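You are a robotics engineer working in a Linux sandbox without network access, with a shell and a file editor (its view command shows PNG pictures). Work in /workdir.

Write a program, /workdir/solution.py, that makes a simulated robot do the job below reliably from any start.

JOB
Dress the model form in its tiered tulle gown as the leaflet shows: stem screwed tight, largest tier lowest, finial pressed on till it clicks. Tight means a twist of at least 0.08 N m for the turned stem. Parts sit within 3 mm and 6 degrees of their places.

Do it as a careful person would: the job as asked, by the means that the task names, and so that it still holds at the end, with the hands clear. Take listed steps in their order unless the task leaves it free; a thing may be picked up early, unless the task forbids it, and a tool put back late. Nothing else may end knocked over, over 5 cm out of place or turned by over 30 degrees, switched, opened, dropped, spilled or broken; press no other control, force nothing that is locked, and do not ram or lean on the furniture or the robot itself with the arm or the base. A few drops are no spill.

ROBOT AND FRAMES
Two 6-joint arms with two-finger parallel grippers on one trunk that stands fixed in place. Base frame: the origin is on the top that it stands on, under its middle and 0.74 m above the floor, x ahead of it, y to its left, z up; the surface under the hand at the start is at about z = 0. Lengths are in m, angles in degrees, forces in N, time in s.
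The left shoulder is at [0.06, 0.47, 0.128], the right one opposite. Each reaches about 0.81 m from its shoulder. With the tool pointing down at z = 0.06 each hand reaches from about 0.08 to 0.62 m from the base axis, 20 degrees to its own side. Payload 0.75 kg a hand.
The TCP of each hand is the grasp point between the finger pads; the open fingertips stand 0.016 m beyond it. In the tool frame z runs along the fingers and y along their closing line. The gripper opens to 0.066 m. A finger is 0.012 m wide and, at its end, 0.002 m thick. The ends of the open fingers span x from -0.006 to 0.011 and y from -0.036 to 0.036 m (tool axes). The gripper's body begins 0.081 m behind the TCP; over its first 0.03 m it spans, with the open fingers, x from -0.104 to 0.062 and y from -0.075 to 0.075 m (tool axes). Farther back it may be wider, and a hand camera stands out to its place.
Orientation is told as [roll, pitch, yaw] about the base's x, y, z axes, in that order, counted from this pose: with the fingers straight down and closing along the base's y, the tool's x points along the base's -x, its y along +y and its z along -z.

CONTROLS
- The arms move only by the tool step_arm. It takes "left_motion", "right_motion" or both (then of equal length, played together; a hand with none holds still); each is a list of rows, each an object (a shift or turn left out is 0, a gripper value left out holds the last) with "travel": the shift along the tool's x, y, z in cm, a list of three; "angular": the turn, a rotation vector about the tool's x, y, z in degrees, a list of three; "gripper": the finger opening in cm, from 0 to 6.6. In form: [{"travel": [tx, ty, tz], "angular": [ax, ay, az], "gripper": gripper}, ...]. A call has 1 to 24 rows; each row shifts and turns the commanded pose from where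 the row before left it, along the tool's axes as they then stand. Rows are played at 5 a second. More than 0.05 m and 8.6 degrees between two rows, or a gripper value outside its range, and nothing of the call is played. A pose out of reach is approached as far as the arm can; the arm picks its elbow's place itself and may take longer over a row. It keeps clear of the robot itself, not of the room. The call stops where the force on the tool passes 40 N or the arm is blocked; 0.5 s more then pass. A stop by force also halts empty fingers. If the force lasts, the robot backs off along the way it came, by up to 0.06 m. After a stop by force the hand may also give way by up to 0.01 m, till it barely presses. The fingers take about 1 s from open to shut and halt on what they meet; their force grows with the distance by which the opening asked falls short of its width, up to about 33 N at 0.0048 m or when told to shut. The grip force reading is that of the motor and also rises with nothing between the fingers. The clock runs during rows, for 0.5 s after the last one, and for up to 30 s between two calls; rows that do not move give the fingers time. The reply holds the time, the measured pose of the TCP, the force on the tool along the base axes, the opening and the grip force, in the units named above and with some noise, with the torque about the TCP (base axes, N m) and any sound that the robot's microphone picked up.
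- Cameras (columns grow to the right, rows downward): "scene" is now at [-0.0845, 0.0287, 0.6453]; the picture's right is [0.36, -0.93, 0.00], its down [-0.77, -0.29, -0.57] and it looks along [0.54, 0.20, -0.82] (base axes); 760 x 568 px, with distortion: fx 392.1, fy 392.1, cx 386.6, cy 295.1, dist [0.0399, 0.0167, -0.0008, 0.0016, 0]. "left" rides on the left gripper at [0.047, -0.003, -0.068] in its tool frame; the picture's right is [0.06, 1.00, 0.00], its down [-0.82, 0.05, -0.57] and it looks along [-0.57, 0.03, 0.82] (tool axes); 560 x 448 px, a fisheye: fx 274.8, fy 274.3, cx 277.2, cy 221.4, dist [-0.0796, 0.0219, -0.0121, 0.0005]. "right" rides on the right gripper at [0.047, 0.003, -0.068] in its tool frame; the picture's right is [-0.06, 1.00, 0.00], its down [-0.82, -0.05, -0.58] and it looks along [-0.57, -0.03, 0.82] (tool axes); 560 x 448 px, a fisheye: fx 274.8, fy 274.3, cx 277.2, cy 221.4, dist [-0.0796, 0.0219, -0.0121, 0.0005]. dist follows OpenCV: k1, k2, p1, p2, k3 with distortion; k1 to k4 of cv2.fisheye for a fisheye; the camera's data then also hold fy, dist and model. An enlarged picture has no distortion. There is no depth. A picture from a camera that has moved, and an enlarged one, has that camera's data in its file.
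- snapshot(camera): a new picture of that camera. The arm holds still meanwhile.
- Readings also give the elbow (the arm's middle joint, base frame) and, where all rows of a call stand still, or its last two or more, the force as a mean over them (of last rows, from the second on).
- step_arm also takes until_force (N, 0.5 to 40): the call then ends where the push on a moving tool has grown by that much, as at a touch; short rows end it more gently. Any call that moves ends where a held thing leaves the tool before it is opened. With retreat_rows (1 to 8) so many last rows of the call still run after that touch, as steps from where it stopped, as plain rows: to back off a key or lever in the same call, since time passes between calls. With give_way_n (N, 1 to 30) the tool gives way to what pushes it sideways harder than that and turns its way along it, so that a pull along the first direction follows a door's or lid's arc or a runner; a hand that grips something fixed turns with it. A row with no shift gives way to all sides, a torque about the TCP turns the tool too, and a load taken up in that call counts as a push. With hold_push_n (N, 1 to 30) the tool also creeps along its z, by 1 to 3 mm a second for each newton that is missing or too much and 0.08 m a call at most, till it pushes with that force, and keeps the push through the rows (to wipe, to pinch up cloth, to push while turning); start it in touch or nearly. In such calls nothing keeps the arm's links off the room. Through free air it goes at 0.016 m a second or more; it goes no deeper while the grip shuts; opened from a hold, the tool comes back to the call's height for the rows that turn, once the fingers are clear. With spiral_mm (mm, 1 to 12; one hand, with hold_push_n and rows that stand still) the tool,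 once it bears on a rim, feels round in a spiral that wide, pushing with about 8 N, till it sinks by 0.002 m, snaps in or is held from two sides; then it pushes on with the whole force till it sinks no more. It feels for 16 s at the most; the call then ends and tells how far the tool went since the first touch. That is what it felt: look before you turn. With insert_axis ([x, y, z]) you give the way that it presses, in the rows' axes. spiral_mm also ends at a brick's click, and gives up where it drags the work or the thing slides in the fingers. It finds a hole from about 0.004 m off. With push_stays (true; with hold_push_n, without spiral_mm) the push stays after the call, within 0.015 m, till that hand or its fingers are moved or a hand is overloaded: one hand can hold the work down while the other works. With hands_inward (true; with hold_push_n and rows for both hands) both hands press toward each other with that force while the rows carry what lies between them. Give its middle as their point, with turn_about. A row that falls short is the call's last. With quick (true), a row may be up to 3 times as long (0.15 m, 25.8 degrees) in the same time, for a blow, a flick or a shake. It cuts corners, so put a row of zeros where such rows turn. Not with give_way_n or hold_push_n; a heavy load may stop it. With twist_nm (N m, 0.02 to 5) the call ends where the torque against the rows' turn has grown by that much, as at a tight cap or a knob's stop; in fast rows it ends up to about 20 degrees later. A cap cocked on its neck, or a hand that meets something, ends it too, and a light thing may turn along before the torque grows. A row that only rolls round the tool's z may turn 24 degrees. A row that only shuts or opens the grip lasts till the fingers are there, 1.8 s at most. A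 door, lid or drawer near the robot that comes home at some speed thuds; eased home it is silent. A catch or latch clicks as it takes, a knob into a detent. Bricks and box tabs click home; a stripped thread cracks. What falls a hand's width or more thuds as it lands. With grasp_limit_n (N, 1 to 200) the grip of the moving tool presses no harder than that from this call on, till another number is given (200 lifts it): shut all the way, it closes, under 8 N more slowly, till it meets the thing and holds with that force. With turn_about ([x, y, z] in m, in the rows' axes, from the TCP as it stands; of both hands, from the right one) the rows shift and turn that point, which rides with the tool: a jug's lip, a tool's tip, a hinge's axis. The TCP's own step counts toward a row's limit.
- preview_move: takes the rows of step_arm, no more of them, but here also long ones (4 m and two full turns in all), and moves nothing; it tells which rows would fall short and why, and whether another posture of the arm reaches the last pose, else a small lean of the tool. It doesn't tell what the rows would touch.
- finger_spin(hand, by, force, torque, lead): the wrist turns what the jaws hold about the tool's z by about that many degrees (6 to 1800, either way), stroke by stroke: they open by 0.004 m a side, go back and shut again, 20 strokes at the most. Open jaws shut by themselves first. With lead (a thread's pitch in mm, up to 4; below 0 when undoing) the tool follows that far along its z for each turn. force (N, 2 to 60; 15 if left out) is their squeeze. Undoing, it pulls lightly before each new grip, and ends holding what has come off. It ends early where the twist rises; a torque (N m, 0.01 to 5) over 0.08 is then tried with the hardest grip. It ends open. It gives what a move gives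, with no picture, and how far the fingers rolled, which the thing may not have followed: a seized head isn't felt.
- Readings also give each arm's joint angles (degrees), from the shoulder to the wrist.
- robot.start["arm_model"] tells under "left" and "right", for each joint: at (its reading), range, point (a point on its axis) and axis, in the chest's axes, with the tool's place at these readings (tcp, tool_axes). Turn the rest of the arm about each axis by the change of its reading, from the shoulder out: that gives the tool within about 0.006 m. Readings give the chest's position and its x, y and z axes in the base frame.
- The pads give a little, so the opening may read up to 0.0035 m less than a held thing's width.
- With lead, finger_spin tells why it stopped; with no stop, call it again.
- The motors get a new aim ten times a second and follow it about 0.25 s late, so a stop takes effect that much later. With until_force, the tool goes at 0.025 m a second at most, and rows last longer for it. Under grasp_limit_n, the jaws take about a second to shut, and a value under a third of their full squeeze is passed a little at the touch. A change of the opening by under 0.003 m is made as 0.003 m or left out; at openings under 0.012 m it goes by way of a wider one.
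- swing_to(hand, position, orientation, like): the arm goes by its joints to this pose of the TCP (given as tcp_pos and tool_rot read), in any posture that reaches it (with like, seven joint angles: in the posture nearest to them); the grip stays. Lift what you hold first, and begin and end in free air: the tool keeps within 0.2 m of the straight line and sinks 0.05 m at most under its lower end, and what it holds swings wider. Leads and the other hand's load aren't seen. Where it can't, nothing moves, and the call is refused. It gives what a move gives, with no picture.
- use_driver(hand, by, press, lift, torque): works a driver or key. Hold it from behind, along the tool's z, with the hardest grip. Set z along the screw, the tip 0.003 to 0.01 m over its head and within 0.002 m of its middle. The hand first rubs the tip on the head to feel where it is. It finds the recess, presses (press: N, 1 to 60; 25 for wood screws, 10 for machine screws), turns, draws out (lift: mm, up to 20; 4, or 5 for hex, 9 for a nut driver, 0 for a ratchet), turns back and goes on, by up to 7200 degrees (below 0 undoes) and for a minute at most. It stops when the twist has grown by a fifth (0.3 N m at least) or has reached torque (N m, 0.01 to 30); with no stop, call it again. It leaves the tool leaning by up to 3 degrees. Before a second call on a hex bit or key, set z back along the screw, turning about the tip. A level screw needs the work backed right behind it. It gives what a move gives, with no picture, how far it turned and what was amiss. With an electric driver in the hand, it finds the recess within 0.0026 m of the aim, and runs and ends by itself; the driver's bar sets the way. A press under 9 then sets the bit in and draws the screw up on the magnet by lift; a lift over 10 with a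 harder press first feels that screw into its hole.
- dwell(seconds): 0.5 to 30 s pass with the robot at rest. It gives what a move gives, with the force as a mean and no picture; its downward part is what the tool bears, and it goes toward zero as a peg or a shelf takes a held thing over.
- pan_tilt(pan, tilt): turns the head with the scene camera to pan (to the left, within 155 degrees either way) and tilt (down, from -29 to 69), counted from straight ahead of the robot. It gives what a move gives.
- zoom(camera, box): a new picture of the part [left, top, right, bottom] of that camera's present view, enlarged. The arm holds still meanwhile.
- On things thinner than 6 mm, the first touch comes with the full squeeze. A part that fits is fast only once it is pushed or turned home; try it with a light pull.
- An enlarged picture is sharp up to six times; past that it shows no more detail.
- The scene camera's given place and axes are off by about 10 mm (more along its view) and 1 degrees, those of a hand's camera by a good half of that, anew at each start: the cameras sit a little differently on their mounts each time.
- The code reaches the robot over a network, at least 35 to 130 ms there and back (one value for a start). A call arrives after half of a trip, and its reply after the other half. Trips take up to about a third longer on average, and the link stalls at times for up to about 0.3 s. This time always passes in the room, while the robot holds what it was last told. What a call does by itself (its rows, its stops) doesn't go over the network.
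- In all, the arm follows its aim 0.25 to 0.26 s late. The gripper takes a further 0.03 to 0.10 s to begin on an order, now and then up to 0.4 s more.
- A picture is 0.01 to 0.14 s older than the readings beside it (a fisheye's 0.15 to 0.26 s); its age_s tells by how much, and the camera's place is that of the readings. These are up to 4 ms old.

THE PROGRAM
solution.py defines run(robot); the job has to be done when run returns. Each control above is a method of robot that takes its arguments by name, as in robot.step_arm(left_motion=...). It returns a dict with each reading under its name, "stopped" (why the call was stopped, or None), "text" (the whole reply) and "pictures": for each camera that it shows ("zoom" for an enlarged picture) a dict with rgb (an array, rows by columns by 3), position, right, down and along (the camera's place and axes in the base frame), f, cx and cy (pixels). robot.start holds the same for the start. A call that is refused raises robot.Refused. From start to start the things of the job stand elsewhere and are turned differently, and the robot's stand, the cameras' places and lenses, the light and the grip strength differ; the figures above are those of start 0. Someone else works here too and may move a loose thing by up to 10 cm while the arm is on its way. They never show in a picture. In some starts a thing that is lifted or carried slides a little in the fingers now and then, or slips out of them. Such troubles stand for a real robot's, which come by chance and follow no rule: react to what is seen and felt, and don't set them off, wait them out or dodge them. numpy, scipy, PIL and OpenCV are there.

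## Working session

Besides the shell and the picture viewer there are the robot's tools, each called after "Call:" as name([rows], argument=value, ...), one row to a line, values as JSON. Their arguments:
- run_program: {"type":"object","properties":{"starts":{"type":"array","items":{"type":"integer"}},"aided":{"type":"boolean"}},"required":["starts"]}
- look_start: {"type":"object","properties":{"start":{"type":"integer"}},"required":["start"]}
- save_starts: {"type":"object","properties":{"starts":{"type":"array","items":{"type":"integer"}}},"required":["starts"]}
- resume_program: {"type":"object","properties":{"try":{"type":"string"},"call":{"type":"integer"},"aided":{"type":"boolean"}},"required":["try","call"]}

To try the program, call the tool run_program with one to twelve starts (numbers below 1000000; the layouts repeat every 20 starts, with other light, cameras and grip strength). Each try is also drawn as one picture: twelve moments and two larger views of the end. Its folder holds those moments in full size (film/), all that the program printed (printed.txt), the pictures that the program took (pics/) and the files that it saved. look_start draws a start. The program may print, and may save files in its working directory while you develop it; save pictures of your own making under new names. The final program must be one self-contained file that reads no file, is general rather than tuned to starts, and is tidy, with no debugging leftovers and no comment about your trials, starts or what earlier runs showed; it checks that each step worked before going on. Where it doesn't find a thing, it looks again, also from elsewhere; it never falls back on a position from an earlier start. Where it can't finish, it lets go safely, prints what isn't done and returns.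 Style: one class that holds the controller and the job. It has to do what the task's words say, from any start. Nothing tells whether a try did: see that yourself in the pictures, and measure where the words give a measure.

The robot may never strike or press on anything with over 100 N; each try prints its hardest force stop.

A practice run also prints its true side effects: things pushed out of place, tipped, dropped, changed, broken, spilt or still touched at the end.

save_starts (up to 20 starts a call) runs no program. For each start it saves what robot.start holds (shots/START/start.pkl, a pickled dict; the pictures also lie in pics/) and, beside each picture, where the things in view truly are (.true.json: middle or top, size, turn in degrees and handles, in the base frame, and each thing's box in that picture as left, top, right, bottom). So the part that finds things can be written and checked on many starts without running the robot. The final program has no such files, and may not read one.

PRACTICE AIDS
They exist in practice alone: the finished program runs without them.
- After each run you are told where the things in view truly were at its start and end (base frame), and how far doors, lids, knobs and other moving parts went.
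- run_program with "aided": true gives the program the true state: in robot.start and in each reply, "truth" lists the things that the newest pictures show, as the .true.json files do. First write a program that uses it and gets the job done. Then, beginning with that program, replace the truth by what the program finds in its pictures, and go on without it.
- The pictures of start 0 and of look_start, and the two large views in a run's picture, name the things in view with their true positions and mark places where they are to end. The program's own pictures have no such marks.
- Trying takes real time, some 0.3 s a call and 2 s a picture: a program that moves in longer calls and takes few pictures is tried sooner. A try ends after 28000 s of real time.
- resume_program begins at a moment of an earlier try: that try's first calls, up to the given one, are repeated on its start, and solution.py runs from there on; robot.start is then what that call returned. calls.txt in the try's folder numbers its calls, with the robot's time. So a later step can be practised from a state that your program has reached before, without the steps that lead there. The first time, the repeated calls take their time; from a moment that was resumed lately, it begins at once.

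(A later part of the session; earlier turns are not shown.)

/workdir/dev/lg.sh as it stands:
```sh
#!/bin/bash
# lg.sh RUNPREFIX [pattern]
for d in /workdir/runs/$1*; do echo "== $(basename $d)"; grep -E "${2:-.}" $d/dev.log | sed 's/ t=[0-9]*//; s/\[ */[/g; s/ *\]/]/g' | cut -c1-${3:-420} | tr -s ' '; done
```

Call:
run_program(starts=[143,144,145,146,147,148,149,150,151,152,171,172])

```text
start 143: the program ran to its end; ended at 831 s after 846 calls; force stops 0; side effects: none; picture: runs/047_start143/film.png
truly, at the start (base frame, m): model form foot middle [0.273, 0.075, 0.017], turned -2.0 degrees; hoop cage middle [0.269, -0.127, 0.038], turned -45.0 degrees; largest tulle tier middle [0.386, 0.451, 0.056], turned 89.0 degrees; large tulle tier middle [0.44, 0.255, 0.046], turned 90.0 degrees; medium tulle tier middle [0.47, -0.157, 0.04], turned 106.0 degrees; small tulle tier middle [0.413, 0.036, 0.033], turned 65.0 degrees; satin sash middle [0.189, 0.306, 0.014], turned -99.0 degrees; model bodice middle [0.247, 0.428, 0.04], turned -16.0 degrees; neck ruff middle [0.294, 0.269, 0.006], turned -112.0 degrees; pearl choker middle [0.153, 0.047, 0.004], turned -27.0 degrees; turned stem middle [0.316, 0.188, 0.014], turned -135.0 degrees; neck finial middle [0.209, 0.246, 0.01], turned -149.0 degrees; feed block middle [0.445, -0.5, 0.027], turned -90.0 degrees; rubber buffer middle [0.295, -0.418, 0.007], turned -90.0 degrees; thumb nut middle [0.445, -0.595, 0.008], turned 90.0 degrees; fluter yoke middle [0.39, -0.325, 0.014], turned -90.0 degrees
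truly, at the end (base frame, m): model form foot middle [0.274, 0.074, 0.017], turned -2.0 degrees; hoop cage middle [0.274, 0.074, 0.058], turned -35.0 degrees; largest tulle tier middle [0.274, 0.074, 0.062], turned 28.0 degrees; large tulle tier middle [0.274, 0.073, 0.094], turned 59.0 degrees; medium tulle tier middle [0.274, 0.073, 0.123], turned 135.0 degrees; small tulle tier middle [0.274, 0.073, 0.152], turned 106.0 degrees; satin sash middle [0.274, 0.073, 0.186], turned -118.0 degrees; model bodice middle [0.273, 0.072, 0.228], turned -66.0 degrees; neck ruff middle [0.274, 0.072, 0.246], turned -132.0 degrees; pearl choker middle [0.273, 0.072, 0.255], turned -77.0 degrees; turned stem middle [0.274, 0.074, 0.046], turned 145.0 degrees; neck finial middle [0.274, 0.073, 0.273], turned 80.0 degrees; rubber buffer middle [0.295, -0.418, 0.007], turned -90.0 degrees; feed block middle [0.445, -0.5, 0.027], turned -90.0 degrees; half bearing middle [0.22, -0.418, 0.008], turned -90.0 degrees; rubber buffer middle [0.295, -0.362, 0.007], turned -90.0 degrees
The form is dressed.

start 144: the program ran to its end; ended at 800 s after 745 calls; force stops 0; side effects: none; picture: runs/047_start144/film.png
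truly, at the start (base frame, m): model form foot middle [0.317, 0.054, 0.017], turned -115.0 degrees; hoop cage middle [0.153, 0.089, 0.038], turned -87.0 degrees; largest tulle tier middle [0.436, 0.455, 0.056], turned 88.0 degrees; large tulle tier middle [0.396, 0.231, 0.046], turned 84.0 degrees; medium tulle tier middle [0.316, -0.138, 0.04], turned 108.0 degrees; small tulle tier middle [0.456, 0.08, 0.033], turned 88.0 degrees; satin sash middle [0.208, 0.202, 0.014], turned 132.0 degrees; model bodice middle [0.271, 0.381, 0.04], turned 176.0 degrees; neck ruff middle [0.092, 0.283, 0.006], turned 114.0 degrees; pearl choker middle [0.271, 0.284, 0.004], turned -110.0 degrees; turned stem middle [0.189, 0.314, 0.014], turned -19.0 degrees; neck finial middle [0.285, 0.467, 0.01], turned 63.0 degrees; feed block middle [0.445, -0.5, 0.027], turned -90.0 degrees; rubber buffer middle [0.295, -0.418, 0.007], turned -90.0 degrees; thumb nut middle [0.445, -0.595, 0.008], turned 90.0 degrees; fluter yoke middle [0.39, -0.325, 0.014], turned -90.0 degrees
truly, at the end (base frame, m): model form foot middle [0.317, 0.054, 0.017], turned -115.0 degrees; hoop cage middle [0.317, 0.054, 0.058], turned -68.0 degrees; largest tulle tier middle [0.317, 0.054, 0.062], turned 27.0 degrees; large tulle tier middle [0.317, 0.054, 0.094], turned 64.0 degrees; medium tulle tier middle [0.317, 0.054, 0.123], turned 117.0 degrees; small tulle tier middle [0.317, 0.054, 0.152], turned 108.0 degrees; satin sash middle [0.317, 0.054, 0.186], turned 130.0 degrees; model bodice middle [0.318, 0.054, 0.228], turned 135.0 degrees; neck ruff middle [0.317, 0.054, 0.246], turned 132.0 degrees; pearl choker middle [0.318, 0.054, 0.255], turned -132.0 degrees; turned stem middle [0.317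, 0.054, 0.046], turned -35.0 degrees; neck finial middle [0.317, 0.053, 0.273], turned 119.0 degrees; rubber buffer middle [0.295, -0.418, 0.007], turned -90.0 degrees; feed block middle [0.445, -0.5, 0.027], turned -90.0 degrees; half bearing middle [0.22, -0.418, 0.008], turned -90.0 degrees; rubber buffer middle [0.295, -0.362, 0.007], turned -90.0 degrees
The form is dressed.

start 145: the program ran to its end; ended at 814 s after 759 calls; force stops 0; side effects: none; picture: runs/047_start145/film.png
truly, at the start (base frame, m): model form foot middle [0.079, 0.225, 0.017], turned -90.0 degrees; hoop cage middle [0.192, -0.08, 0.038], turned -75.0 degrees; largest tulle tier middle [0.38, 0.464, 0.056], turned -88.0 degrees; large tulle tier middle [0.411, 0.279, 0.046], turned 89.0 degrees; medium tulle tier middle [0.464, -0.151, 0.04], turned 177.0 degrees; small tulle tier middle [0.439, 0.001, 0.033], turned 100.0 degrees; satin sash middle [0.389, 0.124, 0.014], turned 155.0 degrees; model bodice middle [0.223, 0.093, 0.04], turned -15.0 degrees; neck ruff middle [0.244, 0.179, 0.006], turned -29.0 degrees; pearl choker middle [0.328, -0.012, 0.004], turned -69.0 degrees; turned stem middle [0.179, 0.271, 0.014], turned -128.0 degrees; neck finial middle [0.305, 0.091, 0.01], turned 175.0 degrees; feed block middle [0.445, -0.5, 0.027], turned -90.0 degrees; rubber buffer middle [0.295, -0.418, 0.007], turned -90.0 degrees; thumb nut middle [0.445, -0.595, 0.008], turned 90.0 degrees; fluter yoke middle [0.39, -0.325, 0.014], turned -90.0 degrees
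truly, at the end (base frame, m): model form foot middle [0.08, 0.224, 0.017], turned -91.0 degrees; hoop cage middle [0.08, 0.224, 0.058], turned -85.0 degrees; largest tulle tier middle [0.08, 0.224, 0.062], turned -169.0 degrees; large tulle tier middle [0.08, 0.224, 0.094], turned 40.0 degrees; medium tulle tier middle [0.08, 0.223, 0.123], turned -163.0 degrees; small tulle tier middle [0.08, 0.224, 0.152], turned 70.0 degrees; satin sash middle [0.08, 0.224, 0.186], turned 115.0 degrees; model bodice middle [0.08, 0.223, 0.228], turned -34.0 degrees; neck ruff middle [0.08, 0.225, 0.246], turned -78.0 degrees; pearl choker middle [0.08, 0.224, 0.255], turned -85.0 degrees; turned stem middle [0.08, 0.224, 0.046], turned 89.0 degrees; neck finial middle [0.08, 0.224, 0.273], turned 115.0 degrees; rubber buffer middle [0.295, -0.418, 0.007], turned -90.0 degrees; half bearing middle [0.22, -0.418, 0.008], turned -90.0 degrees; feed block middle [0.445, -0.5, 0.027], turned -90.0 degrees; rubber buffer middle [0.295, -0.362, 0.007], turned -90.0 degrees
The form is dressed.

start 146: the program ran to its end; ended at 809 s after 933 calls; force stops 0; side effects: none; picture: runs/047_start146/film.png
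truly, at the start (base frame, m): model form foot middle [0.271, 0.069, 0.017], turned -67.0 degrees; hoop cage middle [0.202, -0.149, 0.038], turned 5.0 degrees; largest tulle tier middle [0.43, 0.44, 0.056], turned 90.0 degrees; large tulle tier middle [0.44, 0.255, 0.046], turned 90.0 degrees; medium tulle tier middle [0.422, -0.152, 0.04], turned 94.0 degrees; small tulle tier middle [0.458, 0.095, 0.033], turned 85.0 degrees; satin sash middle [0.267, 0.19, 0.014], turned -121.0 degrees; model bodice middle [0.225, 0.279, 0.04], turned 168.0 degrees; neck ruff middle [0.287, 0.475, 0.006], turned -22.0 degrees; pearl choker middle [0.405, -0.009, 0.004], turned 13.0 degrees; turned stem middle [0.1, 0.15, 0.014], turned -97.0 degrees; neck finial middle [0.047, 0.341, 0.01], turned -177.0 degrees; double bearing middle [0.295, -0.25, 0.015], turned -90.0 degrees; half bearing middle [0.22, -0.25, 0.008], turned -90.0 degrees; double bearing middle [0.295, -0.306, 0.015], turned -90.0 degrees; gown leaflet middle [0.629, 0.195, 0.133], turned -90.0 degrees
truly, at the end (base frame, m): model form foot middle [0.271, 0.067, 0.017], turned -69.0 degrees; hoop cage middle [0.271, 0.067, 0.058], turned 4.0 degrees; largest tulle tier middle [0.271, 0.067, 0.062], turned 30.0 degrees; large tulle tier middle [0.27, 0.067, 0.094], turned 49.0 degrees; medium tulle tier middle [0.27, 0.068, 0.123], turned 124.0 degrees; small tulle tier middle [0.27, 0.067, 0.152], turned 115.0 degrees; satin sash middle [0.271, 0.068, 0.186], turned 128.0 degrees; model bodice middle [0.271, 0.069, 0.228], turned 158.0 degrees; neck ruff middle [0.27, 0.068, 0.246], turned -133.0 degrees; pearl choker middle [0.271, 0.068, 0.255], turned 63.0 degrees; turned stem middle [0.271, 0.067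, 0.046], turned -162.0 degrees; neck finial middle [0.271, 0.068, 0.273], turned 144.0 degrees; rubber buffer middle [0.295, -0.418, 0.007], turned -90.0 degrees; feed block middle [0.445, -0.5, 0.027], turned -90.0 degrees; half bearing middle [0.22, -0.418, 0.008], turned -90.0 degrees; rubber buffer middle [0.295, -0.362, 0.007], turned -90.0 degrees
The form is dressed.

start 147: the program ran to its end; ended at 830 s after 1017 calls; force stops 0; side effects: none; picture: runs/047_start147/film.png
truly, at the start (base frame, m): model form foot middle [0.231, -0.031, 0.017], turned 171.0 degrees; hoop cage middle [0.23, -0.161, 0.038], turned 90.0 degrees; largest tulle tier middle [0.409, 0.449, 0.056], turned 94.0 degrees; large tulle tier middle [0.389, 0.25, 0.046], turned 94.0 degrees; medium tulle tier middle [0.415, -0.111, 0.04], turned -160.0 degrees; small tulle tier middle [0.425, 0.054, 0.033], turned 91.0 degrees; satin sash middle [0.262, 0.353, 0.014], turned -18.0 degrees; model bodice middle [0.145, 0.13, 0.04], turned -177.0 degrees; neck ruff middle [0.131, 0.35, 0.006], turned 12.0 degrees; pearl choker middle [0.25, 0.13, 0.004], turned 36.0 degrees; turned stem middle [0.213, 0.274, 0.014], turned 95.0 degrees; neck finial middle [0.266, 0.493, 0.01], turned -165.0 degrees; feed block middle [0.445, -0.5, 0.027], turned -90.0 degrees; rubber buffer middle [0.295, -0.418, 0.007], turned -90.0 degrees; thumb nut middle [0.445, -0.595, 0.008], turned 90.0 degrees; fluter yoke middle [0.39, -0.325, 0.014], turned -90.0 degrees
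truly, at the end (base frame, m): model form foot middle [0.232, -0.029, 0.017], turned 171.0 degrees; hoop cage middle [0.232, -0.03, 0.058], turned 88.0 degrees; largest tulle tier middle [0.232, -0.03, 0.062], turned 33.0 degrees; large tulle tier middle [0.232, -0.03, 0.094], turned 65.0 degrees; medium tulle tier middle [0.232, -0.03, 0.123], turned -139.0 degrees; small tulle tier middle [0.231, -0.03, 0.152], turned 75.0 degrees; satin sash middle [0.231, -0.03, 0.186], turned -58.0 degrees; model bodice middle [0.231, -0.029, 0.228], turned 134.0 degrees; neck ruff middle [0.231, -0.031, 0.246], turned 141.0 degrees; pearl choker middle [0.23, -0.03, 0.255], turned 106.0 degrees; turned stem middle [0.232, -0.029, 0.046], turned -110.0 degrees; neck finial middle [0.23, -0.03, 0.273], turned 133.0 degrees; rubber buffer middle [0.295, -0.418, 0.007], turned -90.0 degrees; feed block middle [0.445, -0.5, 0.027], turned -90.0 degrees; half bearing middle [0.22, -0.418, 0.008], turned -90.0 degrees; rubber buffer middle [0.295, -0.362, 0.007], turned -90.0 degrees
The form is dressed.

start 148: the program ran to its end; ended at 786 s after 1016 calls; force stops 0; side effects: none; picture: runs/047_start148/film.png
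truly, at the start (base frame, m): model form foot middle [0.31, 0.155, 0.017], turned -97.0 degrees; hoop cage middle [0.139, -0.038, 0.038], turned 38.0 degrees; largest tulle tier middle [0.398, 0.557, 0.056], turned 93.0 degrees; large tulle tier middle [0.399, 0.328, 0.046], turned 87.0 degrees; medium tulle tier middle [0.402, -0.017, 0.04], turned 34.0 degrees; small tulle tier middle [0.455, 0.164, 0.033], turned 94.0 degrees; satin sash middle [0.119, 0.198, 0.014], turned 166.0 degrees; model bodice middle [0.164, 0.59, 0.04], turned -4.0 degrees; neck ruff middle [0.197, 0.42, 0.006], turned 50.0 degrees; pearl choker middle [0.205, 0.095, 0.004], turned -58.0 degrees; turned stem middle [0.186, 0.285, 0.014], turned -76.0 degrees; neck finial middle [0.262, 0.261, 0.01], turned 79.0 degrees; feed block middle [0.445, -0.4, 0.027], turned -90.0 degrees; thumb nut middle [0.445, -0.495, 0.008], turned 90.0 degrees; thumb nut middle [0.445, -0.56, 0.008], turned 90.0 degrees; fluter leaflet middle [0.629, -0.47, 0.133], turned -90.0 degrees
truly, at the end (base frame, m): model form foot middle [0.311, 0.154, 0.017], turned -97.0 degrees; hoop cage middle [0.311, 0.153, 0.058], turned 28.0 degrees; largest tulle tier middle [0.312, 0.154, 0.062], turned 23.0 degrees; large tulle tier middle [0.311, 0.153, 0.094], turned 57.0 degrees; medium tulle tier middle [0.311, 0.153, 0.123], turned 25.0 degrees; small tulle tier middle [0.311, 0.154, 0.152], turned 136.0 degrees; satin sash middle [0.311, 0.154, 0.186], turned 137.0 degrees; model bodice middle [0.31, 0.155, 0.228], turned -103.0 degrees; neck ruff middle [0.311, 0.154, 0.246], turned 91.0 degrees; pearl choker middle [0.311, 0.155, 0.255], turned 93.0 degrees; turned stem middle [0.311, 0.154, 0.046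], turned 120.0 degrees; neck finial middle [0.311, 0.155, 0.273], turned 140.0 degrees; thumb nut middle [0.445, -0.495, 0.008], turned 90.0 degrees; feed block middle [0.445, -0.4, 0.027], turned -90.0 degrees; thumb nut middle [0.445, -0.56, 0.008], turned 90.0 degrees; rubber buffer middle [0.295, -0.318, 0.007], turned -90.0 degrees
The form is dressed.

start 149: the program ran to its end; ended at 891 s after 788 calls; force stops 0; side effects: none; picture: runs/047_start149/film.png
truly, at the start (base frame, m): model form foot middle [0.327, 0.033, 0.017], turned -60.0 degrees; hoop cage middle [0.138, -0.095, 0.038], turned -51.0 degrees; largest tulle tier middle [0.42, 0.467, 0.056], turned -179.0 degrees; large tulle tier middle [0.406, 0.266, 0.046], turned 88.0 degrees; medium tulle tier middle [0.466, -0.168, 0.04], turned -174.0 degrees; small tulle tier middle [0.465, 0.08, 0.033], turned 90.0 degrees; satin sash middle [0.204, 0.209, 0.014], turned 142.0 degrees; model bodice middle [0.165, 0.05, 0.04], turned -38.0 degrees; neck ruff middle [0.26, 0.425, 0.006], turned 114.0 degrees; pearl choker middle [0.282, -0.161, 0.004], turned -129.0 degrees; turned stem middle [0.336, 0.138, 0.014], turned -94.0 degrees; neck finial middle [0.132, 0.214, 0.01], turned -148.0 degrees; double bearing middle [0.295, -0.25, 0.015], turned -90.0 degrees; half bearing middle [0.22, -0.25, 0.008], turned -90.0 degrees; gown leaflet middle [0.638, 0.175, 0.133], turned -90.0 degrees; double bearing middle [0.295, -0.306, 0.015], turned -90.0 degrees
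truly, at the end (base frame, m): model form foot middle [0.331, 0.03, 0.017], turned -63.0 degrees; largest tulle tier middle [0.331, 0.029, 0.062], turned 141.0 degrees; large tulle tier middle [0.331, 0.029, 0.094], turned 77.0 degrees; medium tulle tier middle [0.33, 0.029, 0.123], turned -155.0 degrees; small tulle tier middle [0.33, 0.029, 0.152], turned 121.0 degrees; satin sash middle [0.331, 0.029, 0.186], turned 144.0 degrees; model bodice middle [0.331, 0.028, 0.228], turned -8.0 degrees; neck ruff middle [0.331, 0.029, 0.246], turned -167.0 degrees; pearl choker middle [0.331, 0.029, 0.255], turned 79.0 degrees; turned stem middle [0.331, 0.03, 0.046], turned -179.0 degrees; neck finial middle [0.331, 0.029, 0.273], turned 114.0 degrees; rubber buffer middle [0.295, -0.418, 0.007], turned -90.0 degrees; feed block middle [0.445, -0.5, 0.027], turned -90.0 degrees; half bearing middle [0.22, -0.418, 0.008], turned -90.0 degrees; rubber buffer middle [0.295, -0.362, 0.007], turned -90.0 degrees; half bearing middle [0.22, -0.362, 0.008], turned -90.0 degrees
Setback: the hoop cage is not where it was
The form is dressed.

start 150: the program ran to its end; ended at 827 s after 801 calls; force stops 0; side effects: none; picture: runs/047_start150/film.png
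truly, at the start (base frame, m): model form foot middle [0.3, 0.095, 0.017], turned -90.0 degrees; hoop cage middle [0.184, -0.12, 0.038], turned 45.0 degrees; largest tulle tier middle [0.407, 0.466, 0.056], turned 72.0 degrees; large tulle tier middle [0.44, 0.255, 0.046], turned 90.0 degrees; medium tulle tier middle [0.385, -0.106, 0.04], turned -101.0 degrees; small tulle tier middle [0.445, 0.079, 0.033], turned 34.0 degrees; satin sash middle [0.159, 0.009, 0.014], turned 179.0 degrees; model bodice middle [0.201, 0.265, 0.04], turned 164.0 degrees; neck ruff middle [0.293, 0.27, 0.006], turned -167.0 degrees; pearl choker middle [0.163, 0.155, 0.004], turned 90.0 degrees; turned stem middle [0.104, 0.083, 0.014], turned 177.0 degrees; neck finial middle [0.183, 0.323, 0.01], turned -37.0 degrees; feed block middle [0.445, -0.5, 0.027], turned -90.0 degrees; rubber buffer middle [0.295, -0.418, 0.007], turned -90.0 degrees; thumb nut middle [0.445, -0.595, 0.008], turned 90.0 degrees; fluter yoke middle [0.39, -0.325, 0.014], turned -90.0 degrees
truly, at the end (base frame, m): model form foot middle [0.301, 0.094, 0.017], turned -90.0 degrees; hoop cage middle [0.301, 0.094, 0.058], turned 65.0 degrees; largest tulle tier middle [0.301, 0.094, 0.062], turned 12.0 degrees; large tulle tier middle [0.301, 0.094, 0.094], turned 61.0 degrees; medium tulle tier middle [0.301, 0.093, 0.123], turned -101.0 degrees; small tulle tier middle [0.301, 0.094, 0.152], turned 64.0 degrees; satin sash middle [0.301, 0.094, 0.186], turned -179.0 degrees; model bodice middle [0.301, 0.095, 0.228], turned 166.0 degrees; neck ruff middle [0.301, 0.094, 0.246], turned 154.0 degrees; pearl choker middle [0.3, 0.093, 0.255], turned 142.0 degrees; turned stem middle [0.301, 0.094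, 0.046], turned 169.0 degrees; neck finial middle [0.301, 0.094, 0.273], turned 132.0 degrees; rubber buffer middle [0.295, -0.418, 0.007], turned -90.0 degrees; feed block middle [0.445, -0.5, 0.027], turned -90.0 degrees; half bearing middle [0.22, -0.418, 0.008], turned -90.0 degrees; rubber buffer middle [0.295, -0.362, 0.007], turned -90.0 degrees
The form is dressed.

start 151: the program ran to its end; ended at 954 s after 1505 calls; force stops 0; side effects: none; picture: runs/047_start151/film.png
truly, at the start (base frame, m): model form foot middle [0.325, 0.122, 0.017], turned -13.0 degrees; hoop cage middle [0.151, -0.024, 0.038], turned 10.0 degrees; largest tulle tier middle [0.419, 0.504, 0.056], turned 79.0 degrees; large tulle tier middle [0.434, 0.31, 0.046], turned 91.0 degrees; medium tulle tier middle [0.345, -0.077, 0.04], turned -86.0 degrees; small tulle tier middle [0.459, 0.12, 0.033], turned 88.0 degrees; satin sash middle [0.192, 0.148, 0.014], turned 37.0 degrees; model bodice middle [0.309, 0.333, 0.04], turned -107.0 degrees; neck ruff middle [0.167, 0.375, 0.006], turned -179.0 degrees; pearl choker middle [0.236, 0.342, 0.004], turned -79.0 degrees; turned stem middle [0.168, 0.227, 0.014], turned -6.0 degrees; neck finial middle [0.17, 0.074, 0.01], turned -167.0 degrees; feed block middle [0.445, -0.45, 0.027], turned -90.0 degrees; thumb nut middle [0.445, -0.545, 0.008], turned 90.0 degrees; thumb nut middle [0.445, -0.61, 0.008], turned 90.0 degrees; rubber buffer middle [0.295, -0.368, 0.007], turned -90.0 degrees
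truly, at the end (base frame, m): model form foot middle [0.325, 0.122, 0.017], turned -13.0 degrees; largest tulle tier middle [0.326, 0.121, 0.062], turned 29.0 degrees; large tulle tier middle [0.325, 0.121, 0.094], turned 61.0 degrees; medium tulle tier middle [0.326, 0.122, 0.123], turned -76.0 degrees; small tulle tier middle [0.325, 0.122, 0.152], turned 137.0 degrees; satin sash middle [0.326, 0.122, 0.186], turned 8.0 degrees; model bodice middle [0.325, 0.123, 0.228], turned -165.0 degrees; neck ruff middle [0.326, 0.123, 0.246], turned 80.0 degrees; pearl choker middle [0.326, 0.122, 0.255], turned -138.0 degrees; turned stem middle [0.325, 0.122, 0.046], turned -29.0 degrees; neck finial middle [0.326, 0.122, 0.273], turned -23.0 degrees; feed block middle [0.445, -0.45, 0.027], turned -90.0 degrees; rubber buffer middle [0.295, -0.368, 0.007], turned -90.0 degrees; thumb nut middle [0.445, -0.545, 0.008], turned 90.0 degrees; half bearing middle [0.22, -0.368, 0.008], turned -90.0 degrees; rubber buffer middle [0.295, -0.312, 0.007], turned -90.0 degrees
Setback: the bodice does not go onto the satin sash
Setback: no hand can get at the finial
Setback: no hand can get at the finial
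Setback: no hand can get at the finial
Setback: no hand can get at the finial
Setback: no hand can get at the finial
Setback: no hand can get at the finial
Setback: no hand can get at the finial
Setback: no hand can get at the finial
Setback: no hand can get at the finial
Setback: the left arm stopped: stopped in row 10 (left hand): the held thing left the tool; the commanded pose is now the measured one
The form is dressed.

start 152: the program ran to its end; ended at 924 s after 848 calls; force stops 0; side effects: none; picture: runs/047_start152/film.png
truly, at the start (base frame, m): model form foot middle [0.314, 0.013, 0.017], turned 34.0 degrees; hoop cage middle [0.149, -0.014, 0.038], turned 173.0 degrees; largest tulle tier middle [0.41, 0.489, 0.056], turned 64.0 degrees; large tulle tier middle [0.435, 0.239, 0.046], turned 89.0 degrees; medium tulle tier middle [0.392, -0.151, 0.04], turned 80.0 degrees; small tulle tier middle [0.459, 0.083, 0.033], turned 91.0 degrees; satin sash middle [0.156, 0.364, 0.014], turned -145.0 degrees; model bodice middle [0.247, 0.56, 0.014], turned 130.0 degrees; neck ruff middle [0.142, 0.215, 0.006], turned -145.0 degrees; pearl choker middle [0.161, 0.113, 0.004], turned -55.0 degrees; turned stem middle [0.227, 0.216, 0.014], turned 144.0 degrees; neck finial middle [0.321, 0.157, 0.01], turned -98.0 degrees; double bearing middle [0.295, -0.25, 0.015], turned -90.0 degrees; half bearing middle [0.22, -0.25, 0.008], turned -90.0 degrees; chalk cartridge middle [0.395, 0.635, 0.022], turned 90.0 degrees; double bearing middle [0.295, -0.306, 0.015], turned -90.0 degrees
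truly, at the end (base frame, m): model form foot middle [0.315, 0.013, 0.017], turned 33.0 degrees; hoop cage middle [0.315, 0.013, 0.058], turned -162.0 degrees; largest tulle tier middle [0.315, 0.013, 0.062], turned -6.0 degrees; large tulle tier middle [0.315, 0.013, 0.094], turned 59.0 degrees; medium tulle tier middle [0.315, 0.013, 0.123], turned 91.0 degrees; small tulle tier middle [0.315, 0.013, 0.152], turned 121.0 degrees; satin sash middle [0.315, 0.013, 0.186], turned -35.0 degrees; model bodice middle [0.316, 0.013, 0.228], turned 81.0 degrees; neck ruff middle [0.314, 0.013, 0.246], turned -5.0 degrees; pearl choker middle [0.315, 0.013, 0.255], turned -5.0 degrees; turned stem middle [0.315, 0.013, 0.046], turned 168.0 degrees; neck finial middle [0.321, 0.157, 0.01], turned -98.0 degrees; rubber buffer middle [0.295, -0.418, 0.007], turned -90.0 degrees; feed block middle [0.445, -0.5, 0.027], turned -90.0 degrees; half bearing middle [0.22, -0.418, 0.008], turned -90.0 degrees; rubber buffer middle [0.295, -0.362, 0.007], turned -90.0 degrees
Setback: the left arm stopped: stopped in row 3 (left hand): the held thing left the tool; the commanded pose is now the measured one
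Setback: the bodice did not stay where it was put
Setback: no hand can get at the finial
Setback: no hand can get at the finial
Setback: no hand can get at the finial
Setback: no hand can get at the finial
Setback: no hand can get at the finial
Setback: no hand can get at the finial
Setback: no hand can get at the finial
Setback: no hand can get at the finial
Setback: no hand can get at the finial
Setback: no hand can get at the finial
Setback: no hand can get at the finial
Setback: no hand can get at the finial
Setback: no hand can get at the finial
Setback: no hand can get at the finial
Setback: no hand can get at the finial
Setback: no hand can get at the finial
Setback: no hand can get at the finial
Setback: no hand can get at the finial
Not done: finial

start 171: the program ran to its end; ended at 862 s after 1222 calls; force stops 0; side effects: none; picture: runs/047_start171/film.png
truly, at the start (base frame, m): model form foot middle [0.325, 0.122, 0.017], turned -13.0 degrees; hoop cage middle [0.151, -0.024, 0.038], turned 10.0 degrees; largest tulle tier middle [0.419, 0.504, 0.056], turned 79.0 degrees; large tulle tier middle [0.434, 0.31, 0.046], turned 91.0 degrees; medium tulle tier middle [0.345, -0.077, 0.04], turned -86.0 degrees; small tulle tier middle [0.459, 0.12, 0.033], turned 88.0 degrees; satin sash middle [0.192, 0.148, 0.014], turned 37.0 degrees; model bodice middle [0.309, 0.333, 0.04], turned -107.0 degrees; neck ruff middle [0.167, 0.375, 0.006], turned -179.0 degrees; pearl choker middle [0.236, 0.342, 0.004], turned -79.0 degrees; turned stem middle [0.168, 0.227, 0.014], turned -6.0 degrees; neck finial middle [0.17, 0.074, 0.01], turned -167.0 degrees; feed block middle [0.445, -0.45, 0.027], turned -90.0 degrees; thumb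 nut middle [0.445, -0.545, 0.008], turned 90.0 degrees; thumb nut middle [0.445, -0.61, 0.008], turned 90.0 degrees; rubber buffer middle [0.295, -0.368, 0.007], turned -90.0 degrees
truly, at the end (base frame, m): model form foot middle [0.325, 0.122, 0.017], turned -13.0 degrees; hoop cage middle [0.326, 0.121, 0.058], turned -10.0 degrees; largest tulle tier middle [0.326, 0.122, 0.062], turned 30.0 degrees; large tulle tier middle [0.326, 0.122, 0.094], turned 62.0 degrees; medium tulle tier middle [0.326, 0.122, 0.123], turned -76.0 degrees; small tulle tier middle [0.325, 0.121, 0.152], turned 118.0 degrees; satin sash middle [0.325, 0.121, 0.186], turned 7.0 degrees; model bodice middle [0.325, 0.122, 0.228], turned -124.0 degrees; neck ruff middle [0.326, 0.122, 0.246], turned 80.0 degrees; pearl choker middle [0.325, 0.121, 0.255], turned -88.0 degrees; turned stem middle [0.325, 0.122, 0.046], turned 141.0 degrees; neck finial middle [0.17, 0.074, 0.01], turned -167.0 degrees; feed block middle [0.445, -0.45, 0.027], turned -90.0 degrees; rubber buffer middle [0.295, -0.368, 0.007], turned -90.0 degrees; half bearing middle [0.22, -0.368, 0.008], turned -90.0 degrees; thumb nut middle [0.445, -0.545, 0.008], turned 90.0 degrees
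Setback: no hand can get at the finial
Setback: no hand can get at the finial
Setback: no hand can get at the finial
Setback: no hand can get at the finial
Setback: no hand can get at the finial
Setback: no hand can get at the finial
Setback: no hand can get at the finial
Setback: no hand can get at the finial
Setback: no hand can get at the finial
Setback: no hand can get at the finial
Setback: no hand can get at the finial
Setback: no hand can get at the finial
Setback: no hand can get at the finial
Setback: no hand can get at the finial
Setback: no hand can get at the finial
Setback: no hand can get at the finial
Setback: no hand can get at the finial
Setback: no hand can get at the finial
Setback: no hand can get at the finial
Setback: no hand can get at the finial
Not done: finial

start 172: the program ran to its end; ended at 813 s after 752 calls; force stops 0; side effects: none; picture: runs/047_start172/film.png
truly, at the start (base frame, m): model form foot middle [0.314, 0.013, 0.017], turned 34.0 degrees; hoop cage middle [0.149, -0.014, 0.038], turned 173.0 degrees; largest tulle tier middle [0.41, 0.488, 0.056], turned 64.0 degrees; large tulle tier middle [0.435, 0.239, 0.046], turned 89.0 degrees; medium tulle tier middle [0.392, -0.151, 0.04], turned 80.0 degrees; small tulle tier middle [0.459, 0.083, 0.033], turned 91.0 degrees; satin sash middle [0.156, 0.364, 0.014], turned -145.0 degrees; model bodice middle [0.247, 0.559, 0.014], turned 130.0 degrees; neck ruff middle [0.142, 0.215, 0.006], turned -145.0 degrees; pearl choker middle [0.161, 0.113, 0.004], turned -55.0 degrees; turned stem middle [0.227, 0.216, 0.014], turned 144.0 degrees; neck finial middle [0.321, 0.157, 0.01], turned -98.0 degrees; feed block middle [0.445, -0.5, 0.027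], turned -90.0 degrees; rubber buffer middle [0.295, -0.418, 0.007], turned -90.0 degrees; thumb nut middle [0.445, -0.595, 0.008], turned 90.0 degrees; fluter yoke middle [0.39, -0.325, 0.014], turned -90.0 degrees
truly, at the end (base frame, m): model form foot middle [0.313, 0.014, 0.017], turned 34.0 degrees; hoop cage middle [0.313, 0.014, 0.058], turned -157.0 degrees; largest tulle tier middle [0.313, 0.014, 0.062], turned -6.0 degrees; large tulle tier middle [0.313, 0.013, 0.094], turned 59.0 degrees; medium tulle tier middle [0.313, 0.014, 0.123], turned 102.0 degrees; small tulle tier middle [0.313, 0.013, 0.152], turned 103.0 degrees; satin sash middle [0.313, 0.013, 0.186], turned -36.0 degrees; model bodice middle [0.312, 0.013, 0.228], turned -43.0 degrees; neck ruff middle [0.313, 0.013, 0.246], turned -14.0 degrees; pearl choker middle [0.314, 0.014, 0.255], turned -7.0 degrees; turned stem middle [0.313, 0.014, 0.046], turned 156.0 degrees; neck finial middle [0.321, 0.157, 0.01], turned -98.0 degrees; rubber buffer middle [0.295, -0.418, 0.007], turned -90.0 degrees; half bearing middle [0.22, -0.418, 0.008], turned -90.0 degrees; feed block middle [0.445, -0.5, 0.027], turned -90.0 degrees; rubber buffer middle [0.295, -0.362, 0.007], turned -90.0 degrees
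Setback: no hand can get at the finial
Setback: no hand can get at the finial
Setback: no hand can get at the finial
Setback: no hand can get at the finial
Setback: no hand can get at the finial
Setback: no hand can get at the finial
Setback: no hand can get at the finial
Setback: no hand can get at the finial
Setback: no hand can get at the finial
Setback: no hand can get at the finial
Setback: no hand can get at the finial
Setback: no hand can get at the finial
Setback: no hand can get at the finial
Setback: no hand can get at the finial
Setback: no hand can get at the finial
Setback: no hand can get at the finial
Setback: no hand can get at the finial
Setback: no hand can get at the finial
Setback: no hand can get at the finial
Setback: no hand can get at the finial
Not done: finial
```

```bash
cd /workdir/dev; ./lg.sh 047_start171 'finial|PRINT' 200 | grep -v guesses | head -24; ./lg.sh 047_start151 'finial' 200 | grep -v -E 'guesses|CHECKP|no hand' | tail -22 | head -12;  ./lg.sh 047_start172 'finial|PRINT' 200 | grep -v guesses | head -8; ./lg.sh 045_start132 'finial' 200 | grep -v guesses | head -8; tail -c 700 /tmp/a.txt
```

```text
== 047_start171
[23] fit scene finial r4 pw 0.62 at [161. 85.6 8.5] mv [0.2 -0.1 -1.4] tilt 91.2 dt 1.4
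[772] CHECKPOINT finial
[792] PRINT Setback: no hand can get at the finial
[794] CHECKPOINT finial
[813] PRINT Setback: no hand can get at the finial
[815] CHECKPOINT finial
[834] PRINT Setback: no hand can get at the finial
[836] CHECKPOINT finial
[855] PRINT Setback: no hand can get at the finial
[857] CHECKPOINT finial
[876] PRINT Setback: no hand can get at the finial
[878] CHECKPOINT finial
[899] PRINT Setback: no hand can get at the finial
[901] CHECKPOINT finial
[922] PRINT Setback: no hand can get at the finial
[924] CHECKPOINT finial
[945] PRINT Setback: no hand can get at the finial
[947] CHECKPOINT finial
[968] PRINT Setback: no hand can get at the finial
[970] CHECKPOINT finial
[991] PRINT Setback: no hand can get at the finial
[993] CHECKPOINT finial
[1014] PRINT Setback: no hand can get at the finial
== 047_start151
[23] fit scene finial r4 pw 0.65 at [173.1 73.5 8.1] mv [0.3 -0.2 -1.8] tilt 91.1 dt 1.5
[1420] MOVE finial left from [170. 73. 10.] to [275. 360. 10.] lean -1.0 -1.0 
[1423] fit left finial r15 pw 0.65 at [169.6 73.4 9.7] mv [-0. 0.4 -0.2] tilt 90.1 dt 0.9
[1433] fit left finial r8 pw 0.60 at [168.8 73. 36.1] mv [-0.2 0.4 1.6] tilt 89.7 dt 0.4
[1442] fit left finial r20 pw 0.32 at [319.3 129.5 265.] mv [-5.4 10.1 -8.] tilt 9.6 dt 9.6
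[1444] fit left finial r20 pw 0.28 at [319.9 121.9 258.] mv [-4.8 2.5 -15.] tilt 1.9 dt 1.9
[1454] fit scene finial r4 pw 0.76 at [286.5 320.5 10.2] mv [-0.3 -0.3 0.1] tilt 90.2 dt 1.2
[1454] MOVE finial left from [287. 321. 10.] FORM [325. 119. 273.] lean -38.0 52.0 
[1456] fit left finial r15 pw 0.46 at [286.9 320.7 9.5] mv [0.3 0.1 -0.5] tilt 90.7 dt 0.5
[1464] fit left finial r8 pw 0.48 at [287.7 320.9 35.1] mv [0.6 0.4 0.6] tilt 91.5 dt 1.1
[1467] fit left finial r8 pw 0.58 at [320.8 117. 307.6] mv [-0.1 -0.8 -1.5] tilt 3.6 dt 3.4
== 047_start172
[23] fit scene finial r4 pw 0.62 at [331.3 154.3 9.] mv [0.2 -0. -0.8] tilt 91.2 dt 0.8
[652] CHECKPOINT finial
[656] PRINT Setback: no hand can get at the finial
[658] CHECKPOINT finial
[661] PRINT Setback: no hand can get at the finial
[663] CHECKPOINT finial
[666] PRINT Setback: no hand can get at the finial
== 045_start132
[23] fit scene finial r4 pw 0.63 at [329.5 148.5 6.1] mv [2.2 0.6 -3.8] tilt 92.1 dt 0.5
[967] CHECKPOINT finial
[973] MOVE finial left from [321. 166. 10.] to [335. 255. 10.] lean 18.0 20.0 
[975] fit left finial r15 pw 0.71 at [321.1 165.5 9.8] mv [-0.3 -0.4 -0.1] tilt 89.9 dt 2.2
[985] fit left finial r8 pw 0.66 at [319.7 167.5 32.3] mv [1.5 0.8 0.6] tilt 90.1 dt 0.2
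[987] fit left finial r8 pw 0.74 at [335.2 254.5 40.9] mv [0.4 0. -0.2] tilt 90.3 dt 0.5
[992] fit left finial r15 pw 0.76 at [341.9 261.2 10.1] mv [6. 6.1 0.4] tilt 90.2 dt 0.2
38>52
255 5s room-2 pv29 ste.L20.L52>-38.L0(l280) cag.R20 lar.L10 lar.L10 med.R30 sma.L20 sas.L10 bod.L10 ruf.L10 cho.L-0 fin.L-38>52
256 6s room-2 pv135 ste.L-38>52.L0(l280) CLEAR:large cag.L10 lar.L10 lar.L20 med.R10.L10 sma.L20 sas.L30 bod.L-0 ruf.L-0 cho.L-10 fin.L20.L-38>52
257 6s room-2 pv59 ste.L-0.L52>-38.L0(l280) CLEAR:finial cag.R20 lar.L10 lar.L10 med.R30 sma.L10 sas.L-0 bod.L-0 ruf.L10 cho.L-0 fin.L-38>52
258 5s room-2 pv162 ste.L-10.L-38>52.L0(l280) CLEAR:small cag.L10 lar.L10 lar.L10 med.R30 sma.L10 sas.L-0 bod.L10 ruf.L-0 cho.R-10.L10 fin.L-38>52
259 5s room-2 pv40 ste.L10.L52>-38.L0(l280) cag.L10 lar.L10 lar.L10 med.R30 sma.R30 sas.L10 bod.L-19>60 ruf.L10 cho.L10 fin.L-38>52
```

```bash
cd /workdir/dev; ls; wc -l src/*.py; cat build.sh; cat lg.sh
```

```text
__pycache__
build.sh
core.py
dims.json
drift.py
e1.py
e2.py
e3.py
e4.py
e40.py
e41.py
e5.py
e6.py
fm.py
full.py
grid.py
harness.py
harness_old.py
items.pkl
kin.py
kin0.py
lg.sh
lib0.py
logmont.py
mont.py
mv1.py
mv2.py
mv3.py
mv4.py
prof.py
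q.py
r1.py
r2.py
r2x.py
res5.pkl
src
src_bak1
src_bak2
src_bak3
src_bak4
src_bak5
src_bak6
t1.py
t10.py
t11.py
t12.py
t13.py
t14.py
t15.py
t16.py
t17.py
t18.py
t19.py
t2.py
t20.py
t3.py
t30.py
t31.py
t32.py
t33.py
t34.py
t35.py
t36.py
t37.py
t38.py
t39.py
t4.py
t40.py
t41.py
t42.py
t43.py
t44.py
t45.py
t46.py
t47.py
t48.py
t49.py
t5.py
t50.py
t51.py
t6.py
t7.py
t8.py
t9.py
tab.py
tiles.py
vis.py
x1.py
x10.py
x11.py
x12.py
x13.py
x14.py
x2.py
x3.py
x4.py
x5.py
x6.py
x7.py
x8.py
x9.py
  178 src/a_head.py
  192 src/b_geom.py
  188 src/c_vision.py
   63 src/d_colour.py
  437 src/e_ctrl.py
  151 src/f_find.py
  509 src/g_job.py
    4 src/z_run.py
 1722 total
#!/bin/bash
# build.sh [experiment.py]  -> solution.py
cd /workdir
if [ -n "$1" ]; then cat dev/src/[a-y]_*.py dev/harness.py "$1" > solution.py; else cat dev/src/[a-z]_*.py > solution.py; fi
python3 -c "import ast;ast.parse(open('/workdir/solution.py').read())" && wc -l solution.py
#!/bin/bash
# lg.sh RUNPREFIX [pattern]
for d in /workdir/runs/$1*; do echo "== $(basename $d)"; grep -E "${2:-.}" $d/dev.log | sed 's/ t=[0-9]*//; s/\[ */[/g; s/ *\]/]/g' | cut -c1-${3:-420} | tr -s ' '; done
```

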